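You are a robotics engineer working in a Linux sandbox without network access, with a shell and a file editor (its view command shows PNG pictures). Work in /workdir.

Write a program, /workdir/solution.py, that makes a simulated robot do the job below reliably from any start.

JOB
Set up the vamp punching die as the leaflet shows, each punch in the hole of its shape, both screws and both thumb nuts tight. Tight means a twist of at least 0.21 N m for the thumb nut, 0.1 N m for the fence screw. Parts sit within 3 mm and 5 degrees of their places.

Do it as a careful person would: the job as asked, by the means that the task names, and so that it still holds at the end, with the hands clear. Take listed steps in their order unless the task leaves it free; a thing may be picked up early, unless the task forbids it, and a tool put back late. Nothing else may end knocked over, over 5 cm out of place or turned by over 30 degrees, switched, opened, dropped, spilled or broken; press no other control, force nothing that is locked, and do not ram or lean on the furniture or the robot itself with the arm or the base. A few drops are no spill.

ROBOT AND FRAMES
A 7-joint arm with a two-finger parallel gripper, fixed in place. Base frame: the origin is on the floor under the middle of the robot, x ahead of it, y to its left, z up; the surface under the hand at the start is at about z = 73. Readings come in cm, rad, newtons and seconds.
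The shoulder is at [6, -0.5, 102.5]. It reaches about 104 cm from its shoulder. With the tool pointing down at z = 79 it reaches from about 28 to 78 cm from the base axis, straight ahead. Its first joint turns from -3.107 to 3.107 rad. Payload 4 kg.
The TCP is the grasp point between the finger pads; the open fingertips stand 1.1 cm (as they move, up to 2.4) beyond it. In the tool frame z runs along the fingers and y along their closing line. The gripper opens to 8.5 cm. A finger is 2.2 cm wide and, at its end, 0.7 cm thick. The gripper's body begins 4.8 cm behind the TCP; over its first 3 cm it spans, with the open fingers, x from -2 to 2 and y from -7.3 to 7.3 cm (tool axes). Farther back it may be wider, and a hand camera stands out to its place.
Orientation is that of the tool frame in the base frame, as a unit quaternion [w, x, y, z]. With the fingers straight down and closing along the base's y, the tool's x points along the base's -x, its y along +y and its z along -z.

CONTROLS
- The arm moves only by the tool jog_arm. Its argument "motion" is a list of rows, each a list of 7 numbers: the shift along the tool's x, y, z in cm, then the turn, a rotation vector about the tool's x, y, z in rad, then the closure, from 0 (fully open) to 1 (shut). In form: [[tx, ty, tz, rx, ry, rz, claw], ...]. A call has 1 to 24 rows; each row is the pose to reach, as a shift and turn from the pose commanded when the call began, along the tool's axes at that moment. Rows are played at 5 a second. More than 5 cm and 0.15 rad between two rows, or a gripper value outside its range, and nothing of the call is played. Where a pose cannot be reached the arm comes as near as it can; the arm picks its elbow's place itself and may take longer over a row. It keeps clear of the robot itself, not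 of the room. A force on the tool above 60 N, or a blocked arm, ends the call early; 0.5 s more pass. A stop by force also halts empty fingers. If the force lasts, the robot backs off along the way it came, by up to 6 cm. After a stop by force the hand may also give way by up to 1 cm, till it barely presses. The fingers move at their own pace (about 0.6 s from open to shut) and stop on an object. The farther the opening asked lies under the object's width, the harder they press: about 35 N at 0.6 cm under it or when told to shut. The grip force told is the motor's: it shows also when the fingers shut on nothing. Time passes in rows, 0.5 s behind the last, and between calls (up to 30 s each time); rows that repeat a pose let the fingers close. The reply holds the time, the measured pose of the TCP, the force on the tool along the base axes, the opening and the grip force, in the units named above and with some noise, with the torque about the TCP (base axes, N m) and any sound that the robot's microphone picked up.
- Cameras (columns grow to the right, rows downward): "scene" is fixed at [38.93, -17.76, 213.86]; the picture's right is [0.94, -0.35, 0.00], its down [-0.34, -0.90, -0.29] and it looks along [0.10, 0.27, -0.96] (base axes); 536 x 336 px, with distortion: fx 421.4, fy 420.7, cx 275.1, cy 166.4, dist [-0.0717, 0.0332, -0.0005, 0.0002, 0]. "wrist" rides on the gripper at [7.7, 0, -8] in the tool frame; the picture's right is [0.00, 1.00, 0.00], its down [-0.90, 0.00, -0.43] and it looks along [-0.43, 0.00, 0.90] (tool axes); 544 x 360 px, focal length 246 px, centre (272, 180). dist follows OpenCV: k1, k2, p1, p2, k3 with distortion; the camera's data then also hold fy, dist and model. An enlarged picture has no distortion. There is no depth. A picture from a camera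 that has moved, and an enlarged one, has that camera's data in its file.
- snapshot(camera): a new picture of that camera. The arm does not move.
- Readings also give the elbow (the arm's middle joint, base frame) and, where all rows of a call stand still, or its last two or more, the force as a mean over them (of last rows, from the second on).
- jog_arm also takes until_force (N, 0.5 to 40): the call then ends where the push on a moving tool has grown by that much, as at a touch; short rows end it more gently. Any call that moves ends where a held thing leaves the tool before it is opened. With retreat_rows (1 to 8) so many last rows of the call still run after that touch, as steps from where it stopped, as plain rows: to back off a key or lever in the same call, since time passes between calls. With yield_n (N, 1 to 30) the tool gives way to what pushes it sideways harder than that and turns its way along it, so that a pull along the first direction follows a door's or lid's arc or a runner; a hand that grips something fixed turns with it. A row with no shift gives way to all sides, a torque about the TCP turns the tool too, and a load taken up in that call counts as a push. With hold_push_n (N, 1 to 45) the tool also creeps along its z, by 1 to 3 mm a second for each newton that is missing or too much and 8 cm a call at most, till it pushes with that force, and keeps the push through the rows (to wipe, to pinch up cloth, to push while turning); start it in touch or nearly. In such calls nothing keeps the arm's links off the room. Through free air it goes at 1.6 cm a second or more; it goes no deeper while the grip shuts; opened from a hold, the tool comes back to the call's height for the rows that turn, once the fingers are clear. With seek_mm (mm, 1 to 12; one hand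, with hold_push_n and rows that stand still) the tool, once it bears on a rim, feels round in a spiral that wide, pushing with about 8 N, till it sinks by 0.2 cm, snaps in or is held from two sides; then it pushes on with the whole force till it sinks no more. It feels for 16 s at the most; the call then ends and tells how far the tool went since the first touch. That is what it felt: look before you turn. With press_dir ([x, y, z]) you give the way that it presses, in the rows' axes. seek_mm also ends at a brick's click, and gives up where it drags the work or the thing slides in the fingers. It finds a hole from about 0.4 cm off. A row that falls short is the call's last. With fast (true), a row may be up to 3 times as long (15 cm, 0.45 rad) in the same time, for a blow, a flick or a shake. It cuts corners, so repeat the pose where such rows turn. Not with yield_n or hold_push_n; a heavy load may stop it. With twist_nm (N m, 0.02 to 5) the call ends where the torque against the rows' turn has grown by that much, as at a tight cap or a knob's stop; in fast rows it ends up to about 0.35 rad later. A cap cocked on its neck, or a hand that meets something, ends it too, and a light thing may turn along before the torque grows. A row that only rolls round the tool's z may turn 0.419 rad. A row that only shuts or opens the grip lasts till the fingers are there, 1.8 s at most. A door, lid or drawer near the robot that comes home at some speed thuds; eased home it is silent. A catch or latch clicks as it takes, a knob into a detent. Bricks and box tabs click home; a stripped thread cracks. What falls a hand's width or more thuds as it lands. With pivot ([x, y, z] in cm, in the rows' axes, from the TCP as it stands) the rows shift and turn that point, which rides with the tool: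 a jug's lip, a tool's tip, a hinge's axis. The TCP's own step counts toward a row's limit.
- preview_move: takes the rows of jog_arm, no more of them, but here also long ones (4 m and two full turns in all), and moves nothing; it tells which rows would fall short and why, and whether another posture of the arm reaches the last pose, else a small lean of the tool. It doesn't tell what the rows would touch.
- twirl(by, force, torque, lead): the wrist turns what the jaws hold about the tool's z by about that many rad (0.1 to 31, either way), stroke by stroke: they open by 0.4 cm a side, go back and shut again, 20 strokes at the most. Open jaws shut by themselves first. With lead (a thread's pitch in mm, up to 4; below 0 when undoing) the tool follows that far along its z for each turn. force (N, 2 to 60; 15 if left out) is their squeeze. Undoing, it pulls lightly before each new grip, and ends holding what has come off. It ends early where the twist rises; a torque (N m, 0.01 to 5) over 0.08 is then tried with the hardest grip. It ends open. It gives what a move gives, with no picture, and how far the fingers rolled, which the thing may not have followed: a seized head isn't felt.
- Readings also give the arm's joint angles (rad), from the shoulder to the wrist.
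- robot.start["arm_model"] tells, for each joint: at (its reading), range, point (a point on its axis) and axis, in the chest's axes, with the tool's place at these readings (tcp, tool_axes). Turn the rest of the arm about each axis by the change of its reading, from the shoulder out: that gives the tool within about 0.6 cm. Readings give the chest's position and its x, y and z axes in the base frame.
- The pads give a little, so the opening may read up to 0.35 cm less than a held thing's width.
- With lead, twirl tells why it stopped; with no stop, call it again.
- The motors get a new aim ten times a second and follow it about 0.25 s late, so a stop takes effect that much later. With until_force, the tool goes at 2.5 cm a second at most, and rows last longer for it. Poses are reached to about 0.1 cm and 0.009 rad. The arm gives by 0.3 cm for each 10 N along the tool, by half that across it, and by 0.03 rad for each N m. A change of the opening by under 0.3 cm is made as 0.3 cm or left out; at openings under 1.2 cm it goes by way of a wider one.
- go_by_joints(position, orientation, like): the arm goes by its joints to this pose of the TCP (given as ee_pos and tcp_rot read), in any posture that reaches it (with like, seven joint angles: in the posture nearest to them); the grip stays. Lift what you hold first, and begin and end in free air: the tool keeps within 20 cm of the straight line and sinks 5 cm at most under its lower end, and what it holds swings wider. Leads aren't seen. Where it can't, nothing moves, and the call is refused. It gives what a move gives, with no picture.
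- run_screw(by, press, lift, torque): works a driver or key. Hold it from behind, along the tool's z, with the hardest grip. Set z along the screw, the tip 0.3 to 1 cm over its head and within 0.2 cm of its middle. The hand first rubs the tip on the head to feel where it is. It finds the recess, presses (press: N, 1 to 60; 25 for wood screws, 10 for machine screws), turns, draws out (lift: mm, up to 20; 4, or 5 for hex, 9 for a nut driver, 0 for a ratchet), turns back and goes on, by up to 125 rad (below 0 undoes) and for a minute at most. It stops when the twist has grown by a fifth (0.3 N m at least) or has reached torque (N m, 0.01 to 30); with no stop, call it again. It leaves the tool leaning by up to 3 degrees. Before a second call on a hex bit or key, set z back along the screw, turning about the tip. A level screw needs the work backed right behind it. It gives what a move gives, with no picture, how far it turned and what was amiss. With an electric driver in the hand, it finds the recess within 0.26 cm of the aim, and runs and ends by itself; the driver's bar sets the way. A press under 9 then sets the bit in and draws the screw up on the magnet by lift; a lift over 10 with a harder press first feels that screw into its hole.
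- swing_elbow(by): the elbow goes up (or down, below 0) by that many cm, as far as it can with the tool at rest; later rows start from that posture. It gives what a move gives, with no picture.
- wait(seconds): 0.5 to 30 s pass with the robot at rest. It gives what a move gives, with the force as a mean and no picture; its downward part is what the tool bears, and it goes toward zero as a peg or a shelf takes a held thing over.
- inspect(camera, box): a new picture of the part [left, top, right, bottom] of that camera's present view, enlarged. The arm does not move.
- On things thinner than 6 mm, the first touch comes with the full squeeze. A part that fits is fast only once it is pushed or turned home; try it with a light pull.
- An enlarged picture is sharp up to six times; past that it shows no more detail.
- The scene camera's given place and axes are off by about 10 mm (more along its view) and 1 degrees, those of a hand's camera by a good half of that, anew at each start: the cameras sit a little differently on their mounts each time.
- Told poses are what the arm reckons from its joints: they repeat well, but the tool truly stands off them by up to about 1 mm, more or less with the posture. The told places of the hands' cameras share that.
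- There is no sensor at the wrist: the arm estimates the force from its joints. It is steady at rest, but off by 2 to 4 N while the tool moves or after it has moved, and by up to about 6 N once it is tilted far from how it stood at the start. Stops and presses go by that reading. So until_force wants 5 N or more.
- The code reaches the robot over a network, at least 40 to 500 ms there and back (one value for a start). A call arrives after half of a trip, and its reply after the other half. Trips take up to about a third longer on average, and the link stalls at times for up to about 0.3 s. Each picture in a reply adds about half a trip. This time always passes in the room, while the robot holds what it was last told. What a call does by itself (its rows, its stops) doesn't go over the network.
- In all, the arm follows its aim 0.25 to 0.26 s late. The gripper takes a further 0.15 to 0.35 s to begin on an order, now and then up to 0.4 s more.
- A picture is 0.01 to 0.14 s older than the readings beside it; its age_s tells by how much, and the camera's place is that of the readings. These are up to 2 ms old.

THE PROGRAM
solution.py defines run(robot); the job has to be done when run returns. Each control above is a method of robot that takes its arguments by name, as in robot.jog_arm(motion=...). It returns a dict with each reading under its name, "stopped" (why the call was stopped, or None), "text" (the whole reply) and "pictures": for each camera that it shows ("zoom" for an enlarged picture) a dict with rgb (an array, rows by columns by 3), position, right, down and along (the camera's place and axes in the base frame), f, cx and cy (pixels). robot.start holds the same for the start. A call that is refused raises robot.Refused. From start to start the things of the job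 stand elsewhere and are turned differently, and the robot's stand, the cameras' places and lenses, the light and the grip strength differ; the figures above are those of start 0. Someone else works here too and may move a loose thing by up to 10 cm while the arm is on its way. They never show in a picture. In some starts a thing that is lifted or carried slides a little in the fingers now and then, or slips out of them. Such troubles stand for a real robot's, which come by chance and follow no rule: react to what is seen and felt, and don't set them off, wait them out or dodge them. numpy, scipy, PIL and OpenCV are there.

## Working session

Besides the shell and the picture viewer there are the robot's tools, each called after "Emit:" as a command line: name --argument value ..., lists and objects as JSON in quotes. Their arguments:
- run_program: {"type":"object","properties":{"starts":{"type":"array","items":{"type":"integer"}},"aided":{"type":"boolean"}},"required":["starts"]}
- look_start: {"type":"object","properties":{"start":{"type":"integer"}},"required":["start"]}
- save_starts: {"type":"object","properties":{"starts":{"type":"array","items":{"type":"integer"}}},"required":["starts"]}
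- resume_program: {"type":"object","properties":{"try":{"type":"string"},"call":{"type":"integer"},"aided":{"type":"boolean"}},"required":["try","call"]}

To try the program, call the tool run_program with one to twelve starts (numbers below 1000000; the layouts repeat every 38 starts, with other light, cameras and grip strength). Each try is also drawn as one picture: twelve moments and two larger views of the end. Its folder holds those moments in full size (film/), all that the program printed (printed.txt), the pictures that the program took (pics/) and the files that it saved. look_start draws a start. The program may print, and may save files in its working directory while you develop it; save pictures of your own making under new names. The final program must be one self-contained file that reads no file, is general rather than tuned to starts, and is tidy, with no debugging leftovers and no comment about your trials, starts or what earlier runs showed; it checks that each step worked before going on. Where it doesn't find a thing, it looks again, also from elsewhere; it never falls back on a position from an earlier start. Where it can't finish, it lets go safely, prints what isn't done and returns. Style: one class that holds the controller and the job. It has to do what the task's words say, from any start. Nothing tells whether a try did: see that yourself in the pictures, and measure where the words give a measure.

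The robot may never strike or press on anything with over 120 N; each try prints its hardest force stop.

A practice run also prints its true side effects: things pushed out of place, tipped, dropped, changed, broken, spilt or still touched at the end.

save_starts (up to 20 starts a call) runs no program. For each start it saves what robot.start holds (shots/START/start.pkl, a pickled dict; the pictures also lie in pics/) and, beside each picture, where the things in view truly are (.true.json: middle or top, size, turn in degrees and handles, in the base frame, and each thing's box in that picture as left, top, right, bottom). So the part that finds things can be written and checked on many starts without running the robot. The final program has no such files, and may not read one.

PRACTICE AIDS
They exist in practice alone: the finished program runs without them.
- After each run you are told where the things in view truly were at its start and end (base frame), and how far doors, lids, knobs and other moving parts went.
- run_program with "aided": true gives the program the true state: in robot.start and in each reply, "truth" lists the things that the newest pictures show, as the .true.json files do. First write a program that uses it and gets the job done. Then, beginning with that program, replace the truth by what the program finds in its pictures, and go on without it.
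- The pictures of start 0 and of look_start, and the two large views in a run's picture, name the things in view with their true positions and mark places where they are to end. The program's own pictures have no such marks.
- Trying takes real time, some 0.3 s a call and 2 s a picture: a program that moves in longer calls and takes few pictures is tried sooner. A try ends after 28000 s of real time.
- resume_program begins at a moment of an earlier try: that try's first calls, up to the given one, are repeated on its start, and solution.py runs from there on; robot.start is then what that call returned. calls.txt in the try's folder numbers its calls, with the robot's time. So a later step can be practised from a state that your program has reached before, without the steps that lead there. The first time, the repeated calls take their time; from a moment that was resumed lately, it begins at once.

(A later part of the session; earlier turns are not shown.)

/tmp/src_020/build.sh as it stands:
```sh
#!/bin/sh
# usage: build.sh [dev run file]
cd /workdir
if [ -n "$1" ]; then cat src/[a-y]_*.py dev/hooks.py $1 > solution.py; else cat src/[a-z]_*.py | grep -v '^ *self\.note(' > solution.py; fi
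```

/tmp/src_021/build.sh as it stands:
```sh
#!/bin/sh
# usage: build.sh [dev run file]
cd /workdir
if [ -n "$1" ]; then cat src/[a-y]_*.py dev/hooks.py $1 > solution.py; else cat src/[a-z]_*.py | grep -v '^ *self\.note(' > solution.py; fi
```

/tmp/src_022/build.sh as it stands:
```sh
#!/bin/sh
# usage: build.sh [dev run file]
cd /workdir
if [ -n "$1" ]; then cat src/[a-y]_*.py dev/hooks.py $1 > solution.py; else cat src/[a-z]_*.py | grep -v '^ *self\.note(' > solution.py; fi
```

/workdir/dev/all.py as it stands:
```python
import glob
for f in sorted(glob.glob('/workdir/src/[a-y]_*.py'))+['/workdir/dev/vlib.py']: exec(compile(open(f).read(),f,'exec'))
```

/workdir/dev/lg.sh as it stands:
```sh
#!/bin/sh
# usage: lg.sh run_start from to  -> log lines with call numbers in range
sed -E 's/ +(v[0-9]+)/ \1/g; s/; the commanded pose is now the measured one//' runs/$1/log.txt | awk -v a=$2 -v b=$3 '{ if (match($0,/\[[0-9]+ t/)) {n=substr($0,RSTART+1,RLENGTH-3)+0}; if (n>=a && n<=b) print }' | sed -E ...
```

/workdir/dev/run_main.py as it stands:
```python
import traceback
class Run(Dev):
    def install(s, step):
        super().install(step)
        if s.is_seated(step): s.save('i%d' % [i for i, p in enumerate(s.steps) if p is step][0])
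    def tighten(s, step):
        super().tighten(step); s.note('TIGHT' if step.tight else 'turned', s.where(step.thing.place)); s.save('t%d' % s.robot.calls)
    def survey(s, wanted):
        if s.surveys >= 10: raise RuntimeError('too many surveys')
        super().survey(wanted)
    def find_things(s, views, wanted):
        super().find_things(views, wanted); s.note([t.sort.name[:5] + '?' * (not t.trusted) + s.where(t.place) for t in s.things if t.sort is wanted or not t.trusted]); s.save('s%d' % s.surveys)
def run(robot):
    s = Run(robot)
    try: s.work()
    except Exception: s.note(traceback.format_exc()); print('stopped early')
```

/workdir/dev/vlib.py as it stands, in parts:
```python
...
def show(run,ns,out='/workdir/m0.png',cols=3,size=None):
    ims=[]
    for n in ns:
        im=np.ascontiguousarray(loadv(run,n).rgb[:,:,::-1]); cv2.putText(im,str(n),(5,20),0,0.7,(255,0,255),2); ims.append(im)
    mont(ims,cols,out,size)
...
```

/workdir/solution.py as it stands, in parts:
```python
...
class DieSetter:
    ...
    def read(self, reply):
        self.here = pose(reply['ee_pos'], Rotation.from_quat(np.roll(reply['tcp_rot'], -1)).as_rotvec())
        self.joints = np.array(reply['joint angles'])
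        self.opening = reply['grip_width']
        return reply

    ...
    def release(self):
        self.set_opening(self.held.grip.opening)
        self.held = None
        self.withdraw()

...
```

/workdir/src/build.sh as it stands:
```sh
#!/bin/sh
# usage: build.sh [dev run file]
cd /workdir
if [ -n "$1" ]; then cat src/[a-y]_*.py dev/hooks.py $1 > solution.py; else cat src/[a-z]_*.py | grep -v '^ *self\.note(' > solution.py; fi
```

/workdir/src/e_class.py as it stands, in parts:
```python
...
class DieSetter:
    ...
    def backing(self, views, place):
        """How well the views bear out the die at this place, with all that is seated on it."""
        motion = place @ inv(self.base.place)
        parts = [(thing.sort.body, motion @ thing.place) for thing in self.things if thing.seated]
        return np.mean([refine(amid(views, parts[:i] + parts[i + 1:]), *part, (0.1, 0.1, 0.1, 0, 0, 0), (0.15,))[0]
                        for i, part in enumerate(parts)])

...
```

```bash
cd /workdir; export OPENBLAS_NUM_THREADS=1
src/build.sh dev/run_main.py; python -m pyflakes solution.py 2>/dev/null | head; python - <<'EOF'
import ast; ast.parse(open('/workdir/solution.py').read()); print('ok')
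EOF
cp -r src /tmp/src_023; (timeout 560 python dev/mock.py 10, 2>&1 | grep -v twirl | tail); df -h /workdir | tail -1
```

```text
ok
   drag [-10.1  13.6   3.7] [ 1.417 -2.119  0.   ]
The die is set up; both screws and both thumb nuts are tight.
10 calls 410 time 1035 cpu 127
/dev/vda        252G  9.1G   73G  12% /
```

Emit:
run_program --starts '[1,5,6,8,12,15,17,18,4,9,10,14]'

```text
start 1: the program ran to its end; ended at 2210 s after 983 calls; force stops 0; side effects: none; picture: runs/023_start1/film.png
truly, at the start (base frame, cm): nylon pad middle [46.7, 50.2, 74.4], turned -45.0 degrees; brass fence middle [54.0, 12.0, 74.4], turned 46.0 degrees; guide plate middle [38.2, 46.0, 74.4], turned -45.0 degrees; strike plate middle [31.8, 39.6, 75.1], turned -45.0 degrees; round punch middle [77.0, 10.7, 75.7], turned -45.0 degrees; round punch middle [74.0, 29.3, 75.7], turned -93.0 degrees; diamond punch middle [68.2, -5.6, 75.7], turned -67.0 degrees; diamond punch middle [81.3, 20.0, 75.7], turned 5.0 degrees; slot punch middle [40.5, 23.3, 74.5], turned -47.0 degrees; slot punch middle [67.7, -1.3, 74.5], turned 167.0 degrees; large punch middle [72.2, 7.7, 75.7], turned 147.0 degrees; rubber spring middle [70.1, 22.0, 75.1], turned -174.0 degrees; bronze bush middle [54.4, 2.3, 74.6], turned 26.0 degrees; rubber spring middle [66.1, 36.7, 75.1], turned 121.0 degrees; bronze bush middle [88.7, 9.5, 74.6], turned 36.0 degrees; thumb nut middle [58.8, 10.9, 74.7], turned -45.0 degrees
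truly, at the end (base frame, cm): brass fence middle [53.6, 26.0, 76.0], turned -44.0 degrees; guide plate middle [57.3, 29.7, 78.4], turned -45.0 degrees; strike plate middle [31.8, 39.6, 75.1], turned -45.0 degrees; round punch middle [77.0, 10.7, 75.7], turned -45.0 degrees; round punch middle [55.0, 33.8, 78.4], turned -26.0 degrees; slot punch middle [54.2, 30.9, 78.4], turned 135.0 degrees; slot punch middle [58.6, 26.6, 78.4], turned 134.0 degrees; large punch middle [56.4, 28.7, 78.4], turned 61.0 degrees; bronze bush middle [54.5, 2.3, 74.6], turned 26.0 degrees; bronze bush middle [88.7, 9.5, 74.6], turned 36.0 degrees; thumb nut middle [58.8, 10.9, 74.7], turned -45.0 degrees; thumb nut middle [39.4, 16.5, 74.7], turned -45.0 degrees; cross screwdriver middle [26.5, 32.9, 75.4], turned -45.0 degrees; die base middle [56.2, 28.6, 78.2], turned -45.0 degrees; die job board middle [53.4, 25.8, 74.0], turned -45.0 degrees
Stopped, as the round punch is not where it was. Not done: fitting a round punch, fitting a bush, fitting a bush, fitting a strike plate, fitting a thumb nut, fitting a thumb nut

start 5: the program ran to its end; ended at 2560 s after 892 calls; force stops 0; side effects: none; picture: runs/023_start5/film.png
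truly, at the start (base frame, cm): nylon pad middle [36.1, 60.8, 74.4], turned -45.0 degrees; brass fence middle [35.7, 35.8, 74.4], turned -57.0 degrees; guide plate middle [27.6, 56.6, 74.4], turned -45.0 degrees; strike plate middle [21.2, 50.2, 75.1], turned -45.0 degrees; round punch middle [72.2, 27.1, 75.7], turned 154.0 degrees; round punch middle [50.6, 48.1, 75.7], turned 46.0 degrees; diamond punch middle [66.0, 12.4, 75.7], turned 5.0 degrees; diamond punch middle [50.2, 5.2, 75.7], turned -82.0 degrees; slot punch middle [57.1, 25.2, 74.5], turned -45.0 degrees; slot punch middle [71.4, 8.2, 74.5], turned -75.0 degrees; large punch middle [76.3, 27.5, 75.7], turned 7.0 degrees; rubber spring middle [56.2, 20.7, 75.1], turned -81.0 degrees; bronze bush middle [59.5, 17.9, 74.6], turned -126.0 degrees; rubber spring middle [57.1, 43.5, 75.1], turned 28.0 degrees; bronze bush middle [57.5, 5.1, 74.6], turned 104.0 degrees; thumb nut middle [46.7, 21.8, 74.7], turned 155.0 degrees
truly, at the end (base frame, cm): brass fence middle [43.0, 36.6, 76.0], turned 135.0 degrees; guide plate middle [46.7, 40.2, 78.4], turned -45.0 degrees; strike plate middle [46.7, 40.2, 81.5], turned 135.0 degrees; thumb nut middle [40.7, 46.2, 81.9], turned 169.0 degrees; fence screw middle [46.2, 33.4, 75.8], turned 22.0 degrees; thumb nut middle [52.6, 34.3, 81.9], turned -178.0 degrees; fence screw middle [39.8, 39.7, 75.8], turned -132.0 degrees; die base middle [45.6, 39.2, 78.2], turned -45.0 degrees; die job board middle [42.8, 36.4, 74.0], turned -45.0 degrees; die leaflet middle [69.8, 57.1, 86.3], turned -46.0 degrees; cross screwdriver middle [15.9, 43.5, 75.4], turned -45.0 degrees
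The die is set up; both screws and both thumb nuts are tight.

start 6: the program ran to its end; ended at 2322 s after 818 calls; force stops 0; side effects: none; picture: runs/023_start6/film.png
truly, at the start (base frame, cm): nylon pad middle [39.6, 50.2, 74.4], turned -45.0 degrees; brass fence middle [48.0, 16.0, 74.4], turned -45.0 degrees; guide plate middle [31.1, 46.0, 74.4], turned -45.0 degrees; strike plate middle [24.8, 39.6, 75.1], turned -45.0 degrees; round punch middle [56.3, -2.8, 75.7], turned -5.0 degrees; round punch middle [72.1, 23.9, 75.7], turned 43.0 degrees; diamond punch middle [68.2, -6.9, 75.7], turned 168.0 degrees; slot punch middle [52.8, 41.8, 74.5], turned -146.0 degrees; slot punch middle [71.9, -3.5, 74.5], turned -48.0 degrees; large punch middle [39.0, 9.1, 75.7], turned 100.0 degrees; rubber spring middle [36.8, 23.5, 75.1], turned -58.0 degrees; bronze bush middle [43.3, 1.8, 74.6], turned -50.0 degrees; rubber spring middle [61.0, 19.9, 75.1], turned 172.0 degrees; bronze bush middle [77.4, -4.6, 74.6], turned -79.0 degrees; thumb nut middle [62.4, 28.6, 74.7], turned 149.0 degrees; fence screw middle [34.1, 27.9, 74.3], turned -97.0 degrees
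truly, at the end (base frame, cm): brass fence middle [46.5, 26.1, 76.0], turned -44.0 degrees; guide plate middle [50.2, 29.7, 78.4], turned -45.0 degrees; strike plate middle [50.2, 29.7, 81.5], turned 135.0 degrees; thumb nut middle [44.2, 35.6, 81.9], turned 145.0 degrees; fence screw middle [43.3, 29.2, 75.8], turned 175.0 degrees; thumb nut middle [56.1, 23.8, 81.9], turned -66.0 degrees; fence screw middle [49.7, 22.8, 75.8], turned 6.0 degrees; die base middle [49.1, 28.6, 78.2], turned -45.0 degrees; die job board middle [46.3, 25.8, 74.0], turned -45.0 degrees; die leaflet middle [74.2, 42.1, 86.3], turned -44.0 degrees; cross screwdriver middle [19.5, 32.9, 75.4], turned -45.0 degrees
The die is set up; both screws and both thumb nuts are tight.

start 8: the program ran to its end; ended at 2431 s after 938 calls; force stops 0; side effects: none; picture: runs/023_start8/film.png
truly, at the start (base frame, cm): nylon pad middle [58.5, -2.5, 74.4], turned -90.0 degrees; brass fence middle [40.7, -20.4, 74.4], turned 110.0 degrees; guide plate middle [49.5, 0.5, 74.4], turned -90.0 degrees; strike plate middle [40.5, 0.5, 75.1], turned -90.0 degrees; round punch middle [62.6, -40.0, 75.7], turned 147.0 degrees; diamond punch middle [48.7, -65.0, 75.7], turned -75.0 degrees; diamond punch middle [48.4, -51.9, 75.7], turned -50.0 degrees; slot punch middle [49.7, -36.9, 74.5], turned 17.0 degrees; slot punch middle [45.6, -54.9, 74.5], turned -179.0 degrees; large punch middle [30.6, -50.4, 75.7], turned 36.0 degrees; rubber spring middle [36.1, -40.8, 75.1], turned 66.0 degrees; bronze bush middle [30.2, -33.1, 74.6], turned 161.0 degrees; rubber spring middle [38.3, -36.1, 75.1], turned 20.0 degrees; bronze bush middle [38.8, -56.2, 74.6], turned -45.0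 degrees; thumb nut middle [57.9, -38.2, 74.7], turned 108.0 degrees; thumb nut middle [40.5, -48.9, 74.7], turned 81.0 degrees
truly, at the end (base frame, cm): brass fence middle [46.3, -24.5, 76.0], turned 91.0 degrees; guide plate middle [51.5, -24.5, 78.4], turned -90.0 degrees; strike plate middle [51.5, -24.5, 81.5], turned 90.0 degrees; thumb nut middle [51.5, -16.1, 81.9], turned 164.0 degrees; fence screw middle [46.3, -20.0, 75.8], turned -126.0 degrees; thumb nut middle [51.5, -32.9, 81.9], turned 63.0 degrees; fence screw middle [46.3, -29.0, 75.8], turned -55.0 degrees; die base middle [50.0, -24.5, 78.2], turned -90.0 degrees; die job board middle [46.0, -24.5, 74.0], turned -90.0 degrees; cross screwdriver middle [32.0, -0.5, 75.4], turned -90.0 degrees; die leaflet middle [80.8, -28.9, 86.3], turned -89.0 degrees
The die is set up; both screws and both thumb nuts are tight.

start 12: the program ran to its end; ended at 1404 s after 725 calls; force stops 0; side effects: none; picture: runs/023_start12/film.png
truly, at the start (base frame, cm): nylon pad middle [43.1, 60.8, 74.4], turned -45.0 degrees; brass fence middle [45.6, 32.2, 74.4], turned -45.0 degrees; guide plate middle [34.7, 56.6, 74.4], turned -45.0 degrees; strike plate middle [28.3, 50.2, 75.1], turned -45.0 degrees; round punch middle [67.2, 19.9, 75.7], turned -153.0 degrees; round punch middle [64.6, 25.2, 75.7], turned 7.0 degrees; diamond punch middle [72.2, 16.3, 75.7], turned 88.0 degrees; diamond punch middle [65.8, 13.6, 75.7], turned 177.0 degrees; slot punch middle [57.6, 17.9, 74.5], turned -61.0 degrees; slot punch middle [71.2, 4.3, 74.5], turned 30.0 degrees; large punch middle [63.4, 17.9, 75.7], turned 97.0 degrees; rubber spring middle [68.3, 39.4, 75.1], turned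 143.0 degrees; bronze bush middle [79.1, 28.8, 74.6], turned -120.0 degrees; rubber spring middle [37.9, 38.3, 75.1], turned 149.0 degrees; bronze bush middle [80.5, 10.3, 74.6], turned -59.0 degrees; thumb nut middle [52.0, 22.4, 74.7], turned 170.0 degrees
truly, at the end (base frame, cm): nylon pad middle [43.1, 60.8, 74.4], turned -45.0 degrees; brass fence middle [50.2, 36.6, 76.0], turned -46.0 degrees; guide plate middle [34.7, 56.6, 74.4], turned -45.0 degrees; strike plate middle [28.3, 50.2, 75.1], turned -45.0 degrees; round punch middle [67.2, 19.9, 75.7], turned -153.0 degrees; round punch middle [64.6, 25.2, 75.7], turned 7.0 degrees; diamond punch middle [72.2, 16.3, 75.7], turned 88.0 degrees; diamond punch middle [65.8, 13.6, 75.7], turned 177.0 degrees; slot punch middle [57.6, 17.9, 74.5], turned -61.0 degrees; slot punch middle [71.2, 4.3, 74.5], turned 30.0 degrees; large punch middle [63.4, 17.9, 75.7], turned 97.0 degrees; rubber spring middle [68.3, 39.4, 75.1], turned 143.0 degrees; bronze bush middle [79.1, 28.8, 74.6], turned -120.0 degrees; rubber spring middle [37.9, 38.3, 75.1], turned 149.0 degrees; bronze bush middle [80.5, 10.3, 74.6], turned -59.0 degrees; thumb nut middle [52.0, 22.4, 74.7], turned 170.0 degrees
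stopped early

start 15: the program ran to its end; ended at 1417 s after 732 calls; force stops 0; side effects: none; picture: runs/023_start15/film.png
truly, at the start (base frame, cm): nylon pad middle [58.5, 2.5, 74.4], turned -90.0 degrees; brass fence middle [40.0, -19.5, 74.4], turned -90.0 degrees; guide plate middle [49.5, 5.5, 74.4], turned -90.0 degrees; strike plate middle [39.2, 7.2, 75.1], turned -101.0 degrees; round punch middle [32.8, -47.2, 75.7], turned 26.0 degrees; round punch middle [36.2, -17.3, 75.7], turned -64.0 degrees; diamond punch middle [48.8, -49.0, 75.7], turned 151.0 degrees; diamond punch middle [59.1, -41.1, 75.7], turned 11.0 degrees; slot punch middle [61.9, -11.3, 74.5], turned 69.0 degrees; slot punch middle [43.1, -48.1, 74.5], turned -5.0 degrees; large punch middle [33.5, -40.5, 75.7], turned 44.0 degrees; rubber spring middle [62.0, -15.0, 75.1], turned -7.0 degrees; bronze bush middle [28.9, -47.3, 74.6], turned 14.0 degrees; rubber spring middle [58.3, -24.0, 75.1], turned -142.0 degrees; bronze bush middle [59.0, -56.1, 74.6], turned 44.0 degrees; thumb nut middle [39.2, -35.0, 74.7], turned -139.0 degrees
truly, at the end (base frame, cm): nylon pad middle [58.5, 2.5, 74.4], turned -90.0 degrees; brass fence middle [46.3, -19.5, 76.0], turned -90.0 degrees; guide plate middle [49.5, 5.5, 74.4], turned -90.0 degrees; strike plate middle [39.2, 7.2, 75.1], turned -101.0 degrees; round punch middle [32.8, -47.2, 75.7], turned 26.0 degrees; round punch middle [36.2, -17.3, 75.7], turned -64.0 degrees; diamond punch middle [48.8, -49.0, 75.7], turned 151.0 degrees; diamond punch middle [59.1, -41.1, 75.7], turned 11.0 degrees; slot punch middle [61.9, -11.3, 74.5], turned 69.0 degrees; slot punch middle [43.1, -48.1, 74.5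], turned -5.0 degrees; large punch middle [33.5, -40.5, 75.7], turned 44.0 degrees; rubber spring middle [62.0, -15.0, 75.1], turned -7.0 degrees; bronze bush middle [28.9, -47.3, 74.6], turned 14.0 degrees; rubber spring middle [58.3, -24.0, 75.1], turned -142.0 degrees; bronze bush middle [59.0, -56.1, 74.6], turned 44.0 degrees; thumb nut middle [39.2, -35.0, 74.7], turned -139.0 degrees
stopped early

start 17: the program ran to its end; ended at 2405 s after 872 calls; force stops 0; side effects: none; picture: runs/023_start17/film.png
truly, at the start (base frame, cm): nylon pad middle [58.5, 2.5, 74.4], turned -90.0 degrees; brass fence middle [39.6, -17.5, 74.4], turned 95.0 degrees; guide plate middle [49.5, 5.5, 74.4], turned -90.0 degrees; strike plate middle [40.5, 5.5, 75.1], turned -90.0 degrees; round punch middle [41.6, -44.5, 75.7], turned -93.0 degrees; round punch middle [52.1, -33.9, 75.7], turned -15.0 degrees; diamond punch middle [56.0, -54.9, 75.7], turned -24.0 degrees; diamond punch middle [61.6, -57.9, 75.7], turned 7.0 degrees; slot punch middle [59.5, -31.7, 74.5], turned -44.0 degrees; slot punch middle [42.6, -47.8, 74.5], turned -17.0 degrees; large punch middle [49.5, -41.3, 75.7], turned 152.0 degrees; rubber spring middle [35.1, -40.3, 75.1], turned 4.0 degrees; bronze bush middle [29.9, -22.7, 74.6], turned 172.0 degrees; rubber spring middle [44.2, -34.2, 75.1], turned 35.0 degrees; bronze bush middle [60.5, -51.6, 74.6], turned 47.0 degrees; thumb nut middle [58.0, -27.8, 74.7], turned 94.0 degrees
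truly, at the end (base frame, cm): nylon pad middle [51.4, -19.6, 76.0], turned 90.0 degrees; brass fence middle [46.3, -19.6, 76.0], turned 91.0 degrees; guide plate middle [51.5, -19.5, 78.4], turned -90.0 degrees; strike plate middle [51.4, -19.5, 81.5], turned 90.0 degrees; rubber spring middle [51.5, -28.0, 76.7], turned -39.0 degrees; thumb nut middle [51.4, -11.1, 81.9], turned 81.0 degrees; fence screw middle [46.3, -24.0, 75.8], turned 0.0 degrees; thumb nut middle [51.5, -27.9, 81.9], turned 54.0 degrees; fence screw middle [46.3, -15.0, 75.8], turned -39.0 degrees; die base middle [50.0, -19.5, 78.2], turned -90.0 degrees; die job board middle [46.0, -19.5, 74.0], turned -90.0 degrees; cross screwdriver middle [32.0, 4.5, 75.4], turned -90.0 degrees; die leaflet middle [77.6, -17.2, 86.3], turned -91.0 degrees
The die is set up; both screws and both thumb nuts are tight.

start 18: the program ran to its end; ended at 2785 s after 1003 calls; force stops 0; side effects: none; picture: runs/023_start18/film.png
truly, at the start (base frame, cm): nylon pad middle [29.0, 60.8, 74.4], turned -45.0 degrees; brass fence middle [36.5, 28.3, 74.4], turned -37.0 degrees; guide plate middle [20.5, 56.6, 74.4], turned -45.0 degrees; strike plate middle [14.2, 50.2, 75.1], turned -45.0 degrees; round punch middle [42.6, 11.2, 75.7], turned -165.0 degrees; round punch middle [31.8, 50.1, 75.7], turned 41.0 degrees; diamond punch middle [65.8, 17.0, 75.7], turned 57.0 degrees; diamond punch middle [68.2, 25.9, 75.7], turned 108.0 degrees; slot punch middle [46.5, 42.4, 74.5], turned 55.0 degrees; slot punch middle [61.0, 6.0, 74.5], turned -29.0 degrees; large punch middle [36.3, 10.0, 75.7], turned -74.0 degrees; rubber spring middle [51.0, 40.2, 75.1], turned 27.0 degrees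; bronze bush middle [73.4, 22.7, 74.6], turned -99.0 degrees; rubber spring middle [44.8, 22.9, 75.1], turned 70.0 degrees; bronze bush middle [51.5, 4.5, 74.6], turned -29.0 degrees; thumb nut middle [36.3, 17.7, 74.7], turned -159.0 degrees
truly, at the end (base frame, cm): brass fence middle [35.9, 36.7, 76.0], turned 136.0 degrees; guide plate middle [39.6, 40.3, 78.4], turned -45.0 degrees; strike plate middle [39.6, 40.3, 81.5], turned -45.0 degrees; thumb nut middle [33.7, 46.2, 81.9], turned -121.0 degrees; fence screw middle [32.8, 39.8, 75.8], turned 46.0 degrees; thumb nut middle [45.6, 34.3, 81.9], turned -170.0 degrees; fence screw middle [39.1, 33.4, 75.8], turned 25.0 degrees; die base middle [38.6, 39.2, 78.2], turned -45.0 degrees; die job board middle [35.7, 36.4, 74.0], turned -45.0 degrees; die leaflet middle [59.5, 62.2, 86.3], turned -47.0 degrees; cross screwdriver middle [8.9, 43.5, 75.4], turned -45.0 degrees
The die is set up; both screws and both thumb nuts are tight.

start 4: the program ran to its end; ended at 2172 s after 803 calls; force stops 0; side effects: none; picture: runs/023_start4/film.png
truly, at the start (base frame, cm): nylon pad middle [46.7, 43.1, 74.4], turned -45.0 degrees; brass fence middle [48.1, 14.6, 74.4], turned -78.0 degrees; guide plate middle [38.2, 38.9, 74.4], turned -45.0 degrees; strike plate middle [31.8, 32.5, 75.1], turned -45.0 degrees; round punch middle [49.5, 3.1, 75.7], turned -141.0 degrees; round punch middle [78.4, 17.3, 75.7], turned -22.0 degrees; diamond punch middle [69.6, -15.8, 75.7], turned -2.0 degrees; diamond punch middle [55.2, -8.9, 75.7], turned 45.0 degrees; slot punch middle [60.0, 29.3, 74.5], turned 32.0 degrees; slot punch middle [86.4, -1.2, 74.5], turned -162.0 degrees;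 large punch middle [39.3, 7.1, 75.7], turned 135.0 degrees; rubber spring middle [56.3, 3.7, 75.1], turned 41.0 degrees; bronze bush middle [52.8, -0.4, 74.6], turned 148.0 degrees; rubber spring middle [53.1, 7.0, 75.1], turned 29.0 degrees; bronze bush middle [75.7, -13.9, 74.6], turned -4.0 degrees; thumb nut middle [71.5, 18.0, 74.7], turned 135.0 degrees
truly, at the end (base frame, cm): brass fence middle [53.6, 18.9, 76.0], turned 136.0 degrees; guide plate middle [57.3, 22.7, 78.4], turned -45.0 degrees; strike plate middle [57.3, 22.6, 81.5], turned 135.0 degrees; thumb nut middle [51.3, 28.6, 81.9], turned 168.0 degrees; fence screw middle [56.8, 15.8, 75.8], turned 17.0 degrees; thumb nut middle [63.2, 16.7, 81.9], turned 84.0 degrees; fence screw middle [50.4, 22.1, 75.8], turned -112.0 degrees; die base middle [56.2, 21.6, 78.2], turned -45.0 degrees; die job board middle [53.4, 18.7, 74.0], turned -45.0 degrees; cross screwdriver middle [26.5, 25.8, 75.4], turned -45.0 degrees; die leaflet middle [83.6, 38.1, 86.3], turned -42.0 degrees
The die is set up; both screws and both thumb nuts are tight.

start 9: the program ran to its end; ended at 2587 s after 972 calls; force stops 0; side effects: none; picture: runs/023_start9/film.png
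truly, at the start (base frame, cm): nylon pad middle [36.1, 53.7, 74.4], turned -45.0 degrees; brass fence middle [50.3, 41.6, 74.4], turned 126.0 degrees; guide plate middle [27.6, 49.5, 74.4], turned -45.0 degrees; strike plate middle [21.2, 43.1, 75.1], turned -45.0 degrees; round punch middle [61.6, 15.8, 75.7], turned -103.0 degrees; round punch middle [42.0, 46.2, 75.7], turned 37.0 degrees; diamond punch middle [78.7, 7.5, 75.7], turned 44.0 degrees; diamond punch middle [79.8, 20.8, 74.8], turned 1.0 degrees; slot punch middle [56.9, 33.4, 74.5], turned 45.0 degrees; slot punch middle [68.5, 6.8, 74.5], turned 10.0 degrees; large punch middle [40.6, 7.3, 75.7], turned 147.0 degrees; rubber spring middle [54.4, 21.0, 75.1], turned -132.0 degrees; bronze bush middle [32.2, 10.5, 73.9], turned 140.0 degrees; rubber spring middle [61.7, 31.5, 75.1], turned -159.0 degrees; bronze bush middle [69.2, -3.1, 74.6], turned -61.0 degrees; thumb nut middle [46.9, 9.4, 74.7], turned -12.0 degrees
truly, at the end (base frame, cm): brass fence middle [43.0, 29.6, 76.0], turned -45.0 degrees; guide plate middle [46.7, 33.3, 78.4], turned -45.0 degrees; strike plate middle [46.7, 33.3, 81.5], turned 135.0 degrees; thumb nut middle [52.6, 27.3, 81.9], turned -22.0 degrees; fence screw middle [46.2, 26.4, 75.8], turned -1.0 degrees; thumb nut middle [40.7, 39.2, 81.9], turned -155.0 degrees; fence screw middle [39.8, 32.7, 75.8], turned 68.0 degrees; die base middle [45.6, 32.2, 78.2], turned -45.0 degrees; die job board middle [42.8, 29.3, 74.0], turned -45.0 degrees; die leaflet middle [69.9, 50.7, 86.3], turned -52.0 degrees; cross screwdriver middle [15.9, 36.4, 75.4], turned -45.0 degrees
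The die is set up; both screws and both thumb nuts are tight.

start 10: the program ran to its end; ended at 3120 s after 1034 calls; force stops 0; side effects: none; picture: runs/023_start10/film.png
truly, at the start (base frame, cm): nylon pad middle [39.6, 64.3, 74.4], turned -45.0 degrees; brass fence middle [51.1, 59.2, 74.4], turned -46.0 degrees; guide plate middle [31.1, 60.1, 74.4], turned -45.0 degrees; strike plate middle [24.8, 53.7, 75.1], turned -45.0 degrees; round punch middle [60.1, 14.7, 75.7], turned -99.0 degrees; round punch middle [46.3, 28.8, 75.7], turned 149.0 degrees; diamond punch middle [68.3, 17.9, 75.7], turned 125.0 degrees; diamond punch middle [83.3, 25.7, 75.7], turned 160.0 degrees; slot punch middle [49.2, 55.1, 74.5], turned 3.0 degrees; slot punch middle [75.9, 16.2, 74.5], turned 79.0 degrees; large punch middle [79.1, 30.2, 75.7], turned 128.0 degrees; rubber spring middle [51.4, 29.5, 75.1], turned -117.0 degrees; bronze bush middle [59.4, 20.5, 74.6], turned -175.0 degrees; rubber spring middle [32.3, 35.9, 75.1], turned -20.0 degrees; bronze bush middle [66.5, 12.1, 74.6], turned -134.0 degrees; thumb nut middle [63.2, 43.0, 74.7], turned 146.0 degrees
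truly, at the end (base frame, cm): nylon pad middle [50.2, 43.8, 76.0], turned 135.0 degrees; brass fence middle [46.5, 40.2, 76.0], turned 135.0 degrees; guide plate middle [50.2, 43.9, 78.4], turned -45.0 degrees; strike plate middle [50.3, 43.8, 81.5], turned 135.0 degrees; thumb nut middle [44.3, 49.8, 81.9], turned 128.0 degrees; fence screw middle [49.7, 37.0, 75.8], turned 4.0 degrees; thumb nut middle [56.2, 37.9, 81.9], turned 68.0 degrees; fence screw middle [43.4, 43.3, 75.8], turned -11.0 degrees; die base middle [49.2, 42.8, 78.2], turned -45.0 degrees; die job board middle [46.3, 39.9, 74.0], turned -45.0 degrees; die leaflet middle [72.2, 59.1, 86.3], turned -42.0 degrees; cross screwdriver middle [19.5, 47.0, 75.4], turned -45.0 degrees
The die is set up; both screws and both thumb nuts are tight.

start 14: the program ran to its end; ended at 2378 s after 776 calls; force stops 0; side effects: none; picture: runs/023_start14/film.png
truly, at the start (base frame, cm): nylon pad middle [44.7, 51.2, 74.4], turned 141.0 degrees; brass fence middle [50.8, 16.9, 74.4], turned -26.0 degrees; guide plate middle [38.2, 46.0, 74.4], turned -45.0 degrees; strike plate middle [31.8, 39.6, 75.1], turned -45.0 degrees; round punch middle [63.5, -5.2, 75.7], turned 42.0 degrees; round punch middle [58.1, 40.7, 75.7], turned -122.0 degrees; diamond punch middle [86.3, 6.2, 75.7], turned -149.0 degrees; diamond punch middle [89.2, 13.4, 75.7], turned 98.0 degrees; slot punch middle [42.9, 21.2, 74.5], turned -96.0 degrees; slot punch middle [75.0, 1.6, 74.5], turned -64.0 degrees; large punch middle [48.7, 5.7, 75.7], turned 74.0 degrees; rubber spring middle [55.1, 45.2, 75.1], turned -148.0 degrees; bronze bush middle [72.4, 8.8, 74.6], turned -62.0 degrees; rubber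 spring middle [71.2, 29.2, 75.1], turned -166.0 degrees; bronze bush middle [69.4, -0.2, 74.6], turned -64.0 degrees; thumb nut middle [59.8, 4.3, 74.7], turned -27.0 degrees
truly, at the end (base frame, cm): brass fence middle [53.6, 26.0, 76.0], turned -45.0 degrees; guide plate middle [57.2, 29.7, 78.4], turned -45.0 degrees; strike plate middle [57.3, 29.7, 81.5], turned 135.0 degrees; thumb nut middle [51.3, 35.6, 81.9], turned -9.0 degrees; fence screw middle [50.4, 29.2, 75.8], turned -72.0 degrees; thumb nut middle [63.2, 23.8, 81.9], turned -165.0 degrees; fence screw middle [56.8, 22.9, 75.8], turned 48.0 degrees; die base middle [56.2, 28.6, 78.2], turned -45.0 degrees; die job board middle [53.4, 25.8, 74.0], turned -45.0 degrees; cross screwdriver middle [26.5, 32.9, 75.4], turned -45.0 degrees; die leaflet middle [82.7, 43.2, 86.3], turned -51.0 degrees
The die is set up; both screws and both thumb nuts are tight.
```

```bash
cd /workdir; dev/lg.sh 023_start12 60 330 200 | grep -v -E 'STATE|found (guide|rack|strike|pad|screw block|screwdriver|spring|large|slot|diamond|round|bush|thumb)' | head -70
```

```text
 v27 v28[63 t122] examine fence 0.73 [-0.02 -9.99 -0.03 t0 h-180.0] was [0.02 -9.98 0.04 t0 h180.0]
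[63 t122] plan fence [1.08] 1.7999999999999998 0.35 seat
 v29[66 t128] last look 0.73 [-0.036 -0.018 -0.   ] tool [-0.03 -9.99 2.74 t180 h0.0] [ 1.009  0.784  0.546  1.609 -0.494  0.885 -1.061]
[69 t133] gripped -0.05 1.8 1.8 [-0.019 -0.    -0.046]
 v30[72 t137] in hand [0. 0. 0.] [0. 0. 0.] 1.8
[73 t140] put -0.0 [0.02 -3.70 4.29 t180 h-0.0] [ 0.97   0.941  0.536  1.368 -0.524  0.972 -1.108]
 v31 v32 v33 v34[81 t149] die 0.46 [-0.00 -0.01 -0.00 t0 h0.0]
[81 t149] examine fence 0.68 [0.00 -3.68 1.61 t0 h179.9] was [0.00 -3.70 1.60 t0 h180.0]
[81 t149] SEATED fence [0.00 -3.68 1.60 t0 h179.9]
 v35 v36[85 t155] examine screw 0.57 [9.01 -15.82 0.21 t78 h-57.0] was [9.04 -15.76 0.25 t82 h-57.5]
[85 t155] plan screw [1.702] 1.1 0.35 seat
 v37[88 t172] last look 0.57 [-0.023 -0.066  0.   ] tool [10.85 -18.39 2.60 t132 h-54.1] [-0.185  0.803 -0.099  2.086 -1.358  0.796 -0.363]
[91 t178] gripped 0.01 1.04 1.1 [0.006 0.    0.014]
 v38[95 t188] in hand [0. 0. 0.] [0. 0. 0.] 1.04
[96 t192] put 0.03 [-5.69 -4.86 5.51 t150 h45.0] [ 1.356  0.82   0.508  1.808  0.269  0.316 -1.288]
 v39 v40 v41 v42[104 t201] die 0.33 [0.01 0.00 -0.00 t0 h0.1]
[104 t201] fence 0.65 [0.91 -3.46 1.60 t0 h177.1] False
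[104 t201] examine screw 0.41 [-4.00 -3.33 1.13 t17 h45.0] was [-4.50 -3.67 1.43 t0 h-135.0]
 v43 v44 v45 v46[110 t207] die 0.44 [-0.00 -0.02 0.00 t0 h0.0]
[110 t207] examine screw 0.37 [-3.76 -3.40 1.36 t16 h45.0] was [-4.50 -3.67 1.43 t0 h-135.0]
[110 t207] SETBACK the screw is not where it was
 .. v68[154 t269] die 0.45 [0.01 0.01 0.00 t0 h0.0]
[154 t269] found fence [0.663]
[154 t269] found screw [0.488 0.267 0.257 0.253 0.252 0.221 0.208 0.175 0.17  0.17 ]
[154 t269] ['fence[0.91 -3.43 1.64 t0 h177.1]']
 v69 v70 v71 v72[160 t304] die 0.48 [0.00 -0.00 0.00 t0 h0.0]
[160 t304] examine fence 0.62 [0.91 -3.48 1.61 t1 h177.1] was [0.91 -3.43 1.64 t0 h177.1]
 v73[163 t310] last look 0.69 [-0.045  0.023  0.   ] tool [0.91 -3.45 4.21 t180 h-2.9] [ 0.845  0.85   0.321  1.318 -0.278  1.016 -1.316]
[166 t316] gripped -0.0 1.8 1.8 [-0.011 -0.    -0.001]
[167 t318] slid None [-0.847 -0.005 -0.001] [ 0.   -0.    0.05]
 v74 v75 v76 v77[175 t328] die 0.49 [-0.02 0.01 0.00 t0 h0.0]
[175 t328] examine fence 0.66 [0.12 -3.64 1.60 t1 h179.7] was [0.06 -3.68 1.60 t0 h-180.0]
[175 t328] SEATED fence [0.12 -3.63 1.60 t0 h179.8]
 v78 v79[179 t334] examine screw 0.52 [13.05 2.11 0.14 t78 h5.5] was [13.08 2.12 0.16 t79 h4.9]
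[179 t334] plan screw [0.78] 1.1 0.35 [29.59 -16.27 0.29 t82 h50.9]
 v80[181 t360] last look 0.51 [ 0.01  -0.046  0.   ] tool [14.29 2.19 2.81 t177 h3.3] [ 0.515  1.073  0.162  0.836 -0.202  1.265 -1.096]
[184 t366] gripped 0.04 1.04 1.1 [-0.001 -0.     0.04 ]
 v81[187 t372] in hand [0. 0. 0.] [0. 0. 0.] 1.04
[188 t374] put 0.08 [30.70 -17.17 2.80 t173 h-39.1] [ 0.162  0.915  0.244  1.396 -0.403  0.894 -1.218]
 v82 v83[195 t384] examine screw 0.6 [29.63 -16.11 0.20 t79 h140.8] was [29.59 -16.27 0.29 t82 h140.9]
[195 t384] plan screw [1.457] 1.1 0.35 seat
 v84[198 t400] last look 0.56 [-0.007  0.01  -0.   ] tool [32.13 -18.21 2.39 t123 h139.8] [-0.689  1.353 -0.84   1.077 -0.099  1.258  1.962]
[201 t406] gripped -0.0 1.04 1.1 [-0.023 -0.    -0.041]
 v85[206 t416] in hand [0. 0. 0.] [ 0. -0.  0.] 1.04
[207 t420] put 0.04 [-3.31 -2.55 5.49 t158 h45.0] [ 0.754  1.161  0.374  0.815 -0.539  1.573 -0.435]
 v86 v87 v88 v89[216 t431] die 0.58 [0.03 0.02 0.00 t0 h0.0]
[216 t431] fence 0.67 [0.12 -3.61 1.60 t0 h179.6] True
[216 t431] examine screw 0.66 [-4.35 -3.66 0.83 t4 h45.2] was [-4.38 -3.62 1.43 t0 h-135.0]
[216 t431] SEATED screw [-4.48 -3.63 0.83 t0 h45.1]
 .. v117[274 t506] die 0.66 [-0.01 0.03 0.00 t0 h0.0]
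[274 t506] fence 0.72 [0.14 -3.60 1.60 t0 h179.4] True
[274 t506] found screw [0.341 0.304 0.278 0.277 0.27  0.248 0.244 0.237 0.206 0.205]
[274 t506] ['screw[-4.48 -3.63 0.83 t0 h45.1]', 'screw?[11.98 12.76 0.22 t81 h-179.5]', 'screw?[19.66 0.12 1.20 t79 h-168.2]']
 v118 v119[278 t541] examine screw 0.24 [16.53 -0.03 0.23 t64 h-4.7] was [19.66 0.12 1.20 t79 h-168.2]
 v120 v121[282 t549] examine screw 0.26 [18.94 -0.70 5.81 t178 h-134.8] was [19.66 0.12 1.20 t79 h-168.2]
[282 t549] SETBACK the screw is not where it was
 v122 v123[286 t562] die 0.63 [0.01 0.03 0.00 t0 h0.0]
[286 t562] fence 0.67 [0.12 -3.61 1.60 t0 h179.5] True
 v124 v125[290 t568] examine screw 0.19 [10.76 15.82 1.57 t86 h-102.2] was [11.97 12.76 0.22 t81 h-179.5]
 v126 v127[294 t577] examine screw 0.18 [10.01 15.83 1.57 t84 h-88.9] was [11.97 12.76 0.22 t81 h-179.5]
[294 t577] SETBACK the screw is not where it was
 v128 v129[298 t586] die 0.62 [0.01 -0.00 0.00 t0 h0.1]
[298 t586] fence 0.66 [0.11 -3.61 1.60 t0 h179.5] True
```

```bash
cd /workdir; dev/lg.sh 023_start15 60 330 200 | grep -v -E 'STATE|found (guide|rack|strike|pad|screw block|screwdriver|spring|large|slot|diamond|round|bush|thumb)' | head -70
```

```text
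 v27 v28[62 t124] examine fence 0.49 [0.09 -10.00 0.30 t1 h180.0] was [-0.03 -9.99 0.19 t0 h179.9]
[62 t124] plan fence [1.512] 1.7999999999999998 0.35 seat
 v29[64 t129] last look 0.59 [0.071 0.059 0.   ] tool [-0.20 -10.04 2.89 t165 h0.0] [-0.461  0.641  0.319  1.88  -0.497  0.899 -0.469]
[67 t135] gripped -0.02 1.79 1.8 [-0.002 -0.    -0.017]
 v30[70 t139] in hand [0. 0. 0.] [ 0. -0.  0.] 1.79
[71 t141] put 0.02 [-0.27 -3.70 4.47 t165 h-0.0] [-0.407  0.775  0.295  1.717 -0.536  0.911 -0.552]
 v31 v32 v33 v34[79 t151] die 0.4 [0.02 0.00 0.00 t0 h-0.2]
[79 t151] examine fence 0.59 [-0.00 -3.69 1.86 t3 h-179.6] was [-0.00 -3.70 1.60 t0 h180.0]
[79 t151] SEATED fence [-0.02 -3.70 1.60 t0 h-179.4]
 v35 v36[83 t158] examine screw 0.37 [1.97 -13.96 0.51 t80 h107.0] was [1.94 -13.99 0.34 t81 h107.3]
 v37 v38[87 t165] examine screw 0.33 [2.01 -13.97 0.43 t80 h107.1] was [1.94 -13.99 0.34 t81 h107.3]
[87 t165] SETBACK the screw is not where it was
 .. v60[132 t223] die 0.48 [-0.00 0.01 0.00 t0 h-0.1]
[132 t223] fence 0.53 [-0.04 -3.68 1.60 t0 h-179.9] True
[132 t223] found screw [0.376 0.369 0.358 0.278 0.205 0.199 0.184 0.113 0.102]
[132 t223] ['diamo?[29.48 -1.17 0.02 t1 h150.0]', 'screw?[1.94 -14.01 0.35 t83 h107.0]', 'screw?[6.41 -16.32 0.26 t81 h-134.3]', 'screw?[-8.42 12.45 1.20 t108 h71.1]']
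 v61 v62[136 t257] examine screw 0.38 [2.01 -13.99 0.44 t82 h108.4] was [1.94 -14.01 0.35 t83 h107.0]
 v63 v64[140 t265] examine screw 0.35 [2.02 -13.98 0.39 t81 h106.9] was [1.94 -14.01 0.35 t83 h107.0]
[140 t265] SETBACK the screw is not where it was
 v65 v66[144 t275] die 0.46 [0.03 0.01 0.00 t0 h-0.3]
[144 t275] fence 0.48 [-0.01 -3.67 1.60 t0 h-179.7] True
 v67 v68[148 t284] examine screw 0.29 [-8.04 12.26 0.20 t80 h-108.1] was [-8.51 12.41 1.20 t108 h71.3]
 v69 v70[152 t294] examine screw 0.25 [-8.53 10.20 1.02 t91 h-101.9] was [-8.51 12.41 1.20 t108 h71.3]
[152 t294] SETBACK the screw is not where it was
 v71 v72[156 t307] die 0.46 [0.04 -0.02 0.00 t0 h-0.3]
[156 t307] fence 0.46 [-0.04 -3.67 1.60 t0 h-179.7] True
 v73 v74[160 t313] examine screw 0.35 [6.52 -16.32 0.15 t79 h-134.8] was [6.43 -16.27 0.26 t81 h-134.1]
 v75 v76[164 t322] examine screw 0.32 [6.53 -16.29 0.33 t80 h-133.4] was [6.43 -16.27 0.26 t81 h-134.1]
[164 t322] SETBACK the screw is not where it was
 v77 v78[168 t336] die 0.48 [0.02 -0.01 0.00 t0 h-0.2]
[168 t336] fence 0.51 [-0.02 -3.66 1.60 t0 h-179.8] True
 .. v106[224 t404] die 0.46 [-0.00 0.02 0.00 t0 h-0.1]
[224 t404] fence 0.49 [-0.05 -3.70 1.60 t0 h-179.8] True
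[224 t404] found screw [0.418 0.406 0.332 0.276 0.258 0.245 0.176 0.175 0.175 0.142 0.101 0.078]
[224 t404] ['screw[1.92 -14.01 0.31 t82 h105.9]', 'screw[6.46 -16.34 0.23 t81 h-134.8]']
 v107 v108[228 t438] examine screw 0.36 [1.99 -13.99 0.49 t80 h106.7] was [1.92 -14.01 0.31 t82 h105.9]
 v109 v110[232 t446] examine screw 0.32 [2.03 -14.00 0.41 t80 h106.2] was [1.92 -14.01 0.31 t82 h105.9]
[232 t446] SETBACK the screw is not where it was
 .. v132[276 t504] die 0.49 [-0.01 0.01 0.00 t0 h-0.1]
[276 t504] fence 0.53 [-0.04 -3.69 1.60 t0 h-180.0] True
[276 t504] found screw [0.355 0.342 0.34  0.277 0.269 0.219 0.203 0.197 0.12  0.101]
[276 t504] ['diamo?[29.52 -1.19 0.01 t1 h151.1]', 'screw?[1.92 -14.03 0.33 t83 h106.9]', 'screw?[-8.43 12.45 1.22 t108 h70.9]', 'screw?[6.38 -16.33 0.29 t82 h-134.4]']
 v133 v134[280 t538] examine screw 0.35 [1.99 -13.97 0.38 t82 h107.3] was [1.92 -14.03 0.33 t83 h106.9]
 v135 v136[284 t546] examine screw 0.31 [2.02 -13.99 0.42 t81 h105.5] was [1.92 -14.03 0.33 t83 h106.9]
[284 t546] SETBACK the screw is not where it was
 v137 v138[288 t556] die 0.48 [0.02 -0.01 0.00 t0 h-0.2]
[288 t556] fence 0.49 [-0.03 -3.67 1.60 t0 h-179.8] True
 v139 v140[292 t564] examine screw 0.31 [-8.11 12.35 0.24 t80 h-108.5] was [-8.50 12.44 1.22 t108 h71.0]
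 v141 v142[296 t573] examine screw 0.26 [-8.09 12.34 0.23 t79 h-107.9] was [-8.50 12.44 1.22 t108 h71.0]
[296 t573] SETBACK the screw is not where it was
 v143 v144[300 t584] die 0.48 [0.04 -0.03 0.00 t0 h-0.2]
[300 t584] fence 0.49 [-0.05 -3.67 1.60 t0 h-179.8] True
 v145 v146[304 t590] examine screw 0.36 [6.51 -16.30 0.22 t81 h-134.7] was [6.38 -16.28 0.29 t82 h-134.2]
 v147 v148[308 t598] examine screw 0.34 [6.48 -16.28 0.25 t79 h-133.7] was [6.38 -16.28 0.29 t82 h-134.2]
[308 t598] SETBACK the screw is not where it was
 v149 v150[312 t611] die 0.5 [0.03 0.00 0.00 t0 h-0.2]
[312 t611] fence 0.53 [-0.02 -3.68 1.60 t0 h-179.9] True
```

```bash
cd /workdir; for s in 1 5 6 8 12 15 17 18 4 9 10 14; do echo $s $(grep -h -E 'calib|level' runs/023_start$s/log.txt | sed -E 's/ +v[0-9]+//g; s/\[[0-9]+ t[^]]*\]//; s/([0-9]\.[0-9]{3})[0-9]+/\1/g' | cut -c1-170); done; python - <<'EOF'
exec(open('/workdir/dev/all.py').read())
show('023_start15',[0,1,4,5,6,7,35,36,37],cols=3,size=None)
EOF
```

```text
1 calib 0.600 0.501 [-0.671 -0.233 -0.026] [0.005 0.011 0.002] [56.263 28.594 73.783] [-0. -0. -0.785] level 73.783 0.006
5 calib 0.587 0.466 [-0.505 0.011 0.067] [ 0.001 -0.016 -0.004] [45.679 39.11 73.8 ] [ 0. 0. -0.788] level 73.799 0.030
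6 calib 0.617 0.496 [ 0.677 -0.754 0.478] [0.004 0.003 0.006] [49.221 28.682 73.821] [ 0. 0. -0.787] level 73.821 0.019
8 calib 0.572 0.473 [0.372 0.633 0.848] [ 0.01 -0.012 -0.004] [ 50.016 -24.499 73.807] [ 0. 0. -1.571] level 73.806 -0.006
12 calib 0.618 0.496 [-0.175 0.596 -0.332] [ 0.005 0.005 -0.006] [52.804 39.242 73.802] [ 0. -0. -0.786] level 73.801 0.008
15 calib 0.561 0.454 [ 0.235 0.122 -1.136] [-0.002 0.013 -0.005] [ 50.061 -19.357 73.836] [ 0. 0. -1.57] level 73.835 -0.055
17 calib 0.577 0.497 [-0.039 -0.125 0.762] [0.003 0.002 0.004] [ 49.966 -19.502 73.789] [-0. 0. -1.571] level 73.789 0.001
18 calib 0.584 0.484 [-0.012 0.914 -0.84 ] [ 0. -0.007 -0.015] [38.557 39.181 73.83 ] [-0. 0. -0.785] level 73.830 -0.009
4 calib 0.636 0.495 [ 0.017 -0.111 0.188] [0.005 0.007 0.005] [56.139 21.543 73.742] [-0. 0. -0.784] level 73.742 0.028
9 calib 0.575 0.468 [-0.013 -0.197 -0.329] [ 0.002 -0.005 0.005] [45.58 32.202 73.774] [ 0. 0. -0.786] level 73.774 0.036
10 calib 0.648 0.479 [ 0.173 -0.039 1.292] [-0.007 -0.004 0.004] [49.211 42.8 73.858] [ 0. 0. -0.787] level 73.857 -0.047
14 calib 0.604 0.478 [ 0.026 0.093 -0.191] [ 0.001 -0.008 0.016] [56.147 28.545 73.765] [ 0. 0. -0.786] level 73.765 0.095
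```

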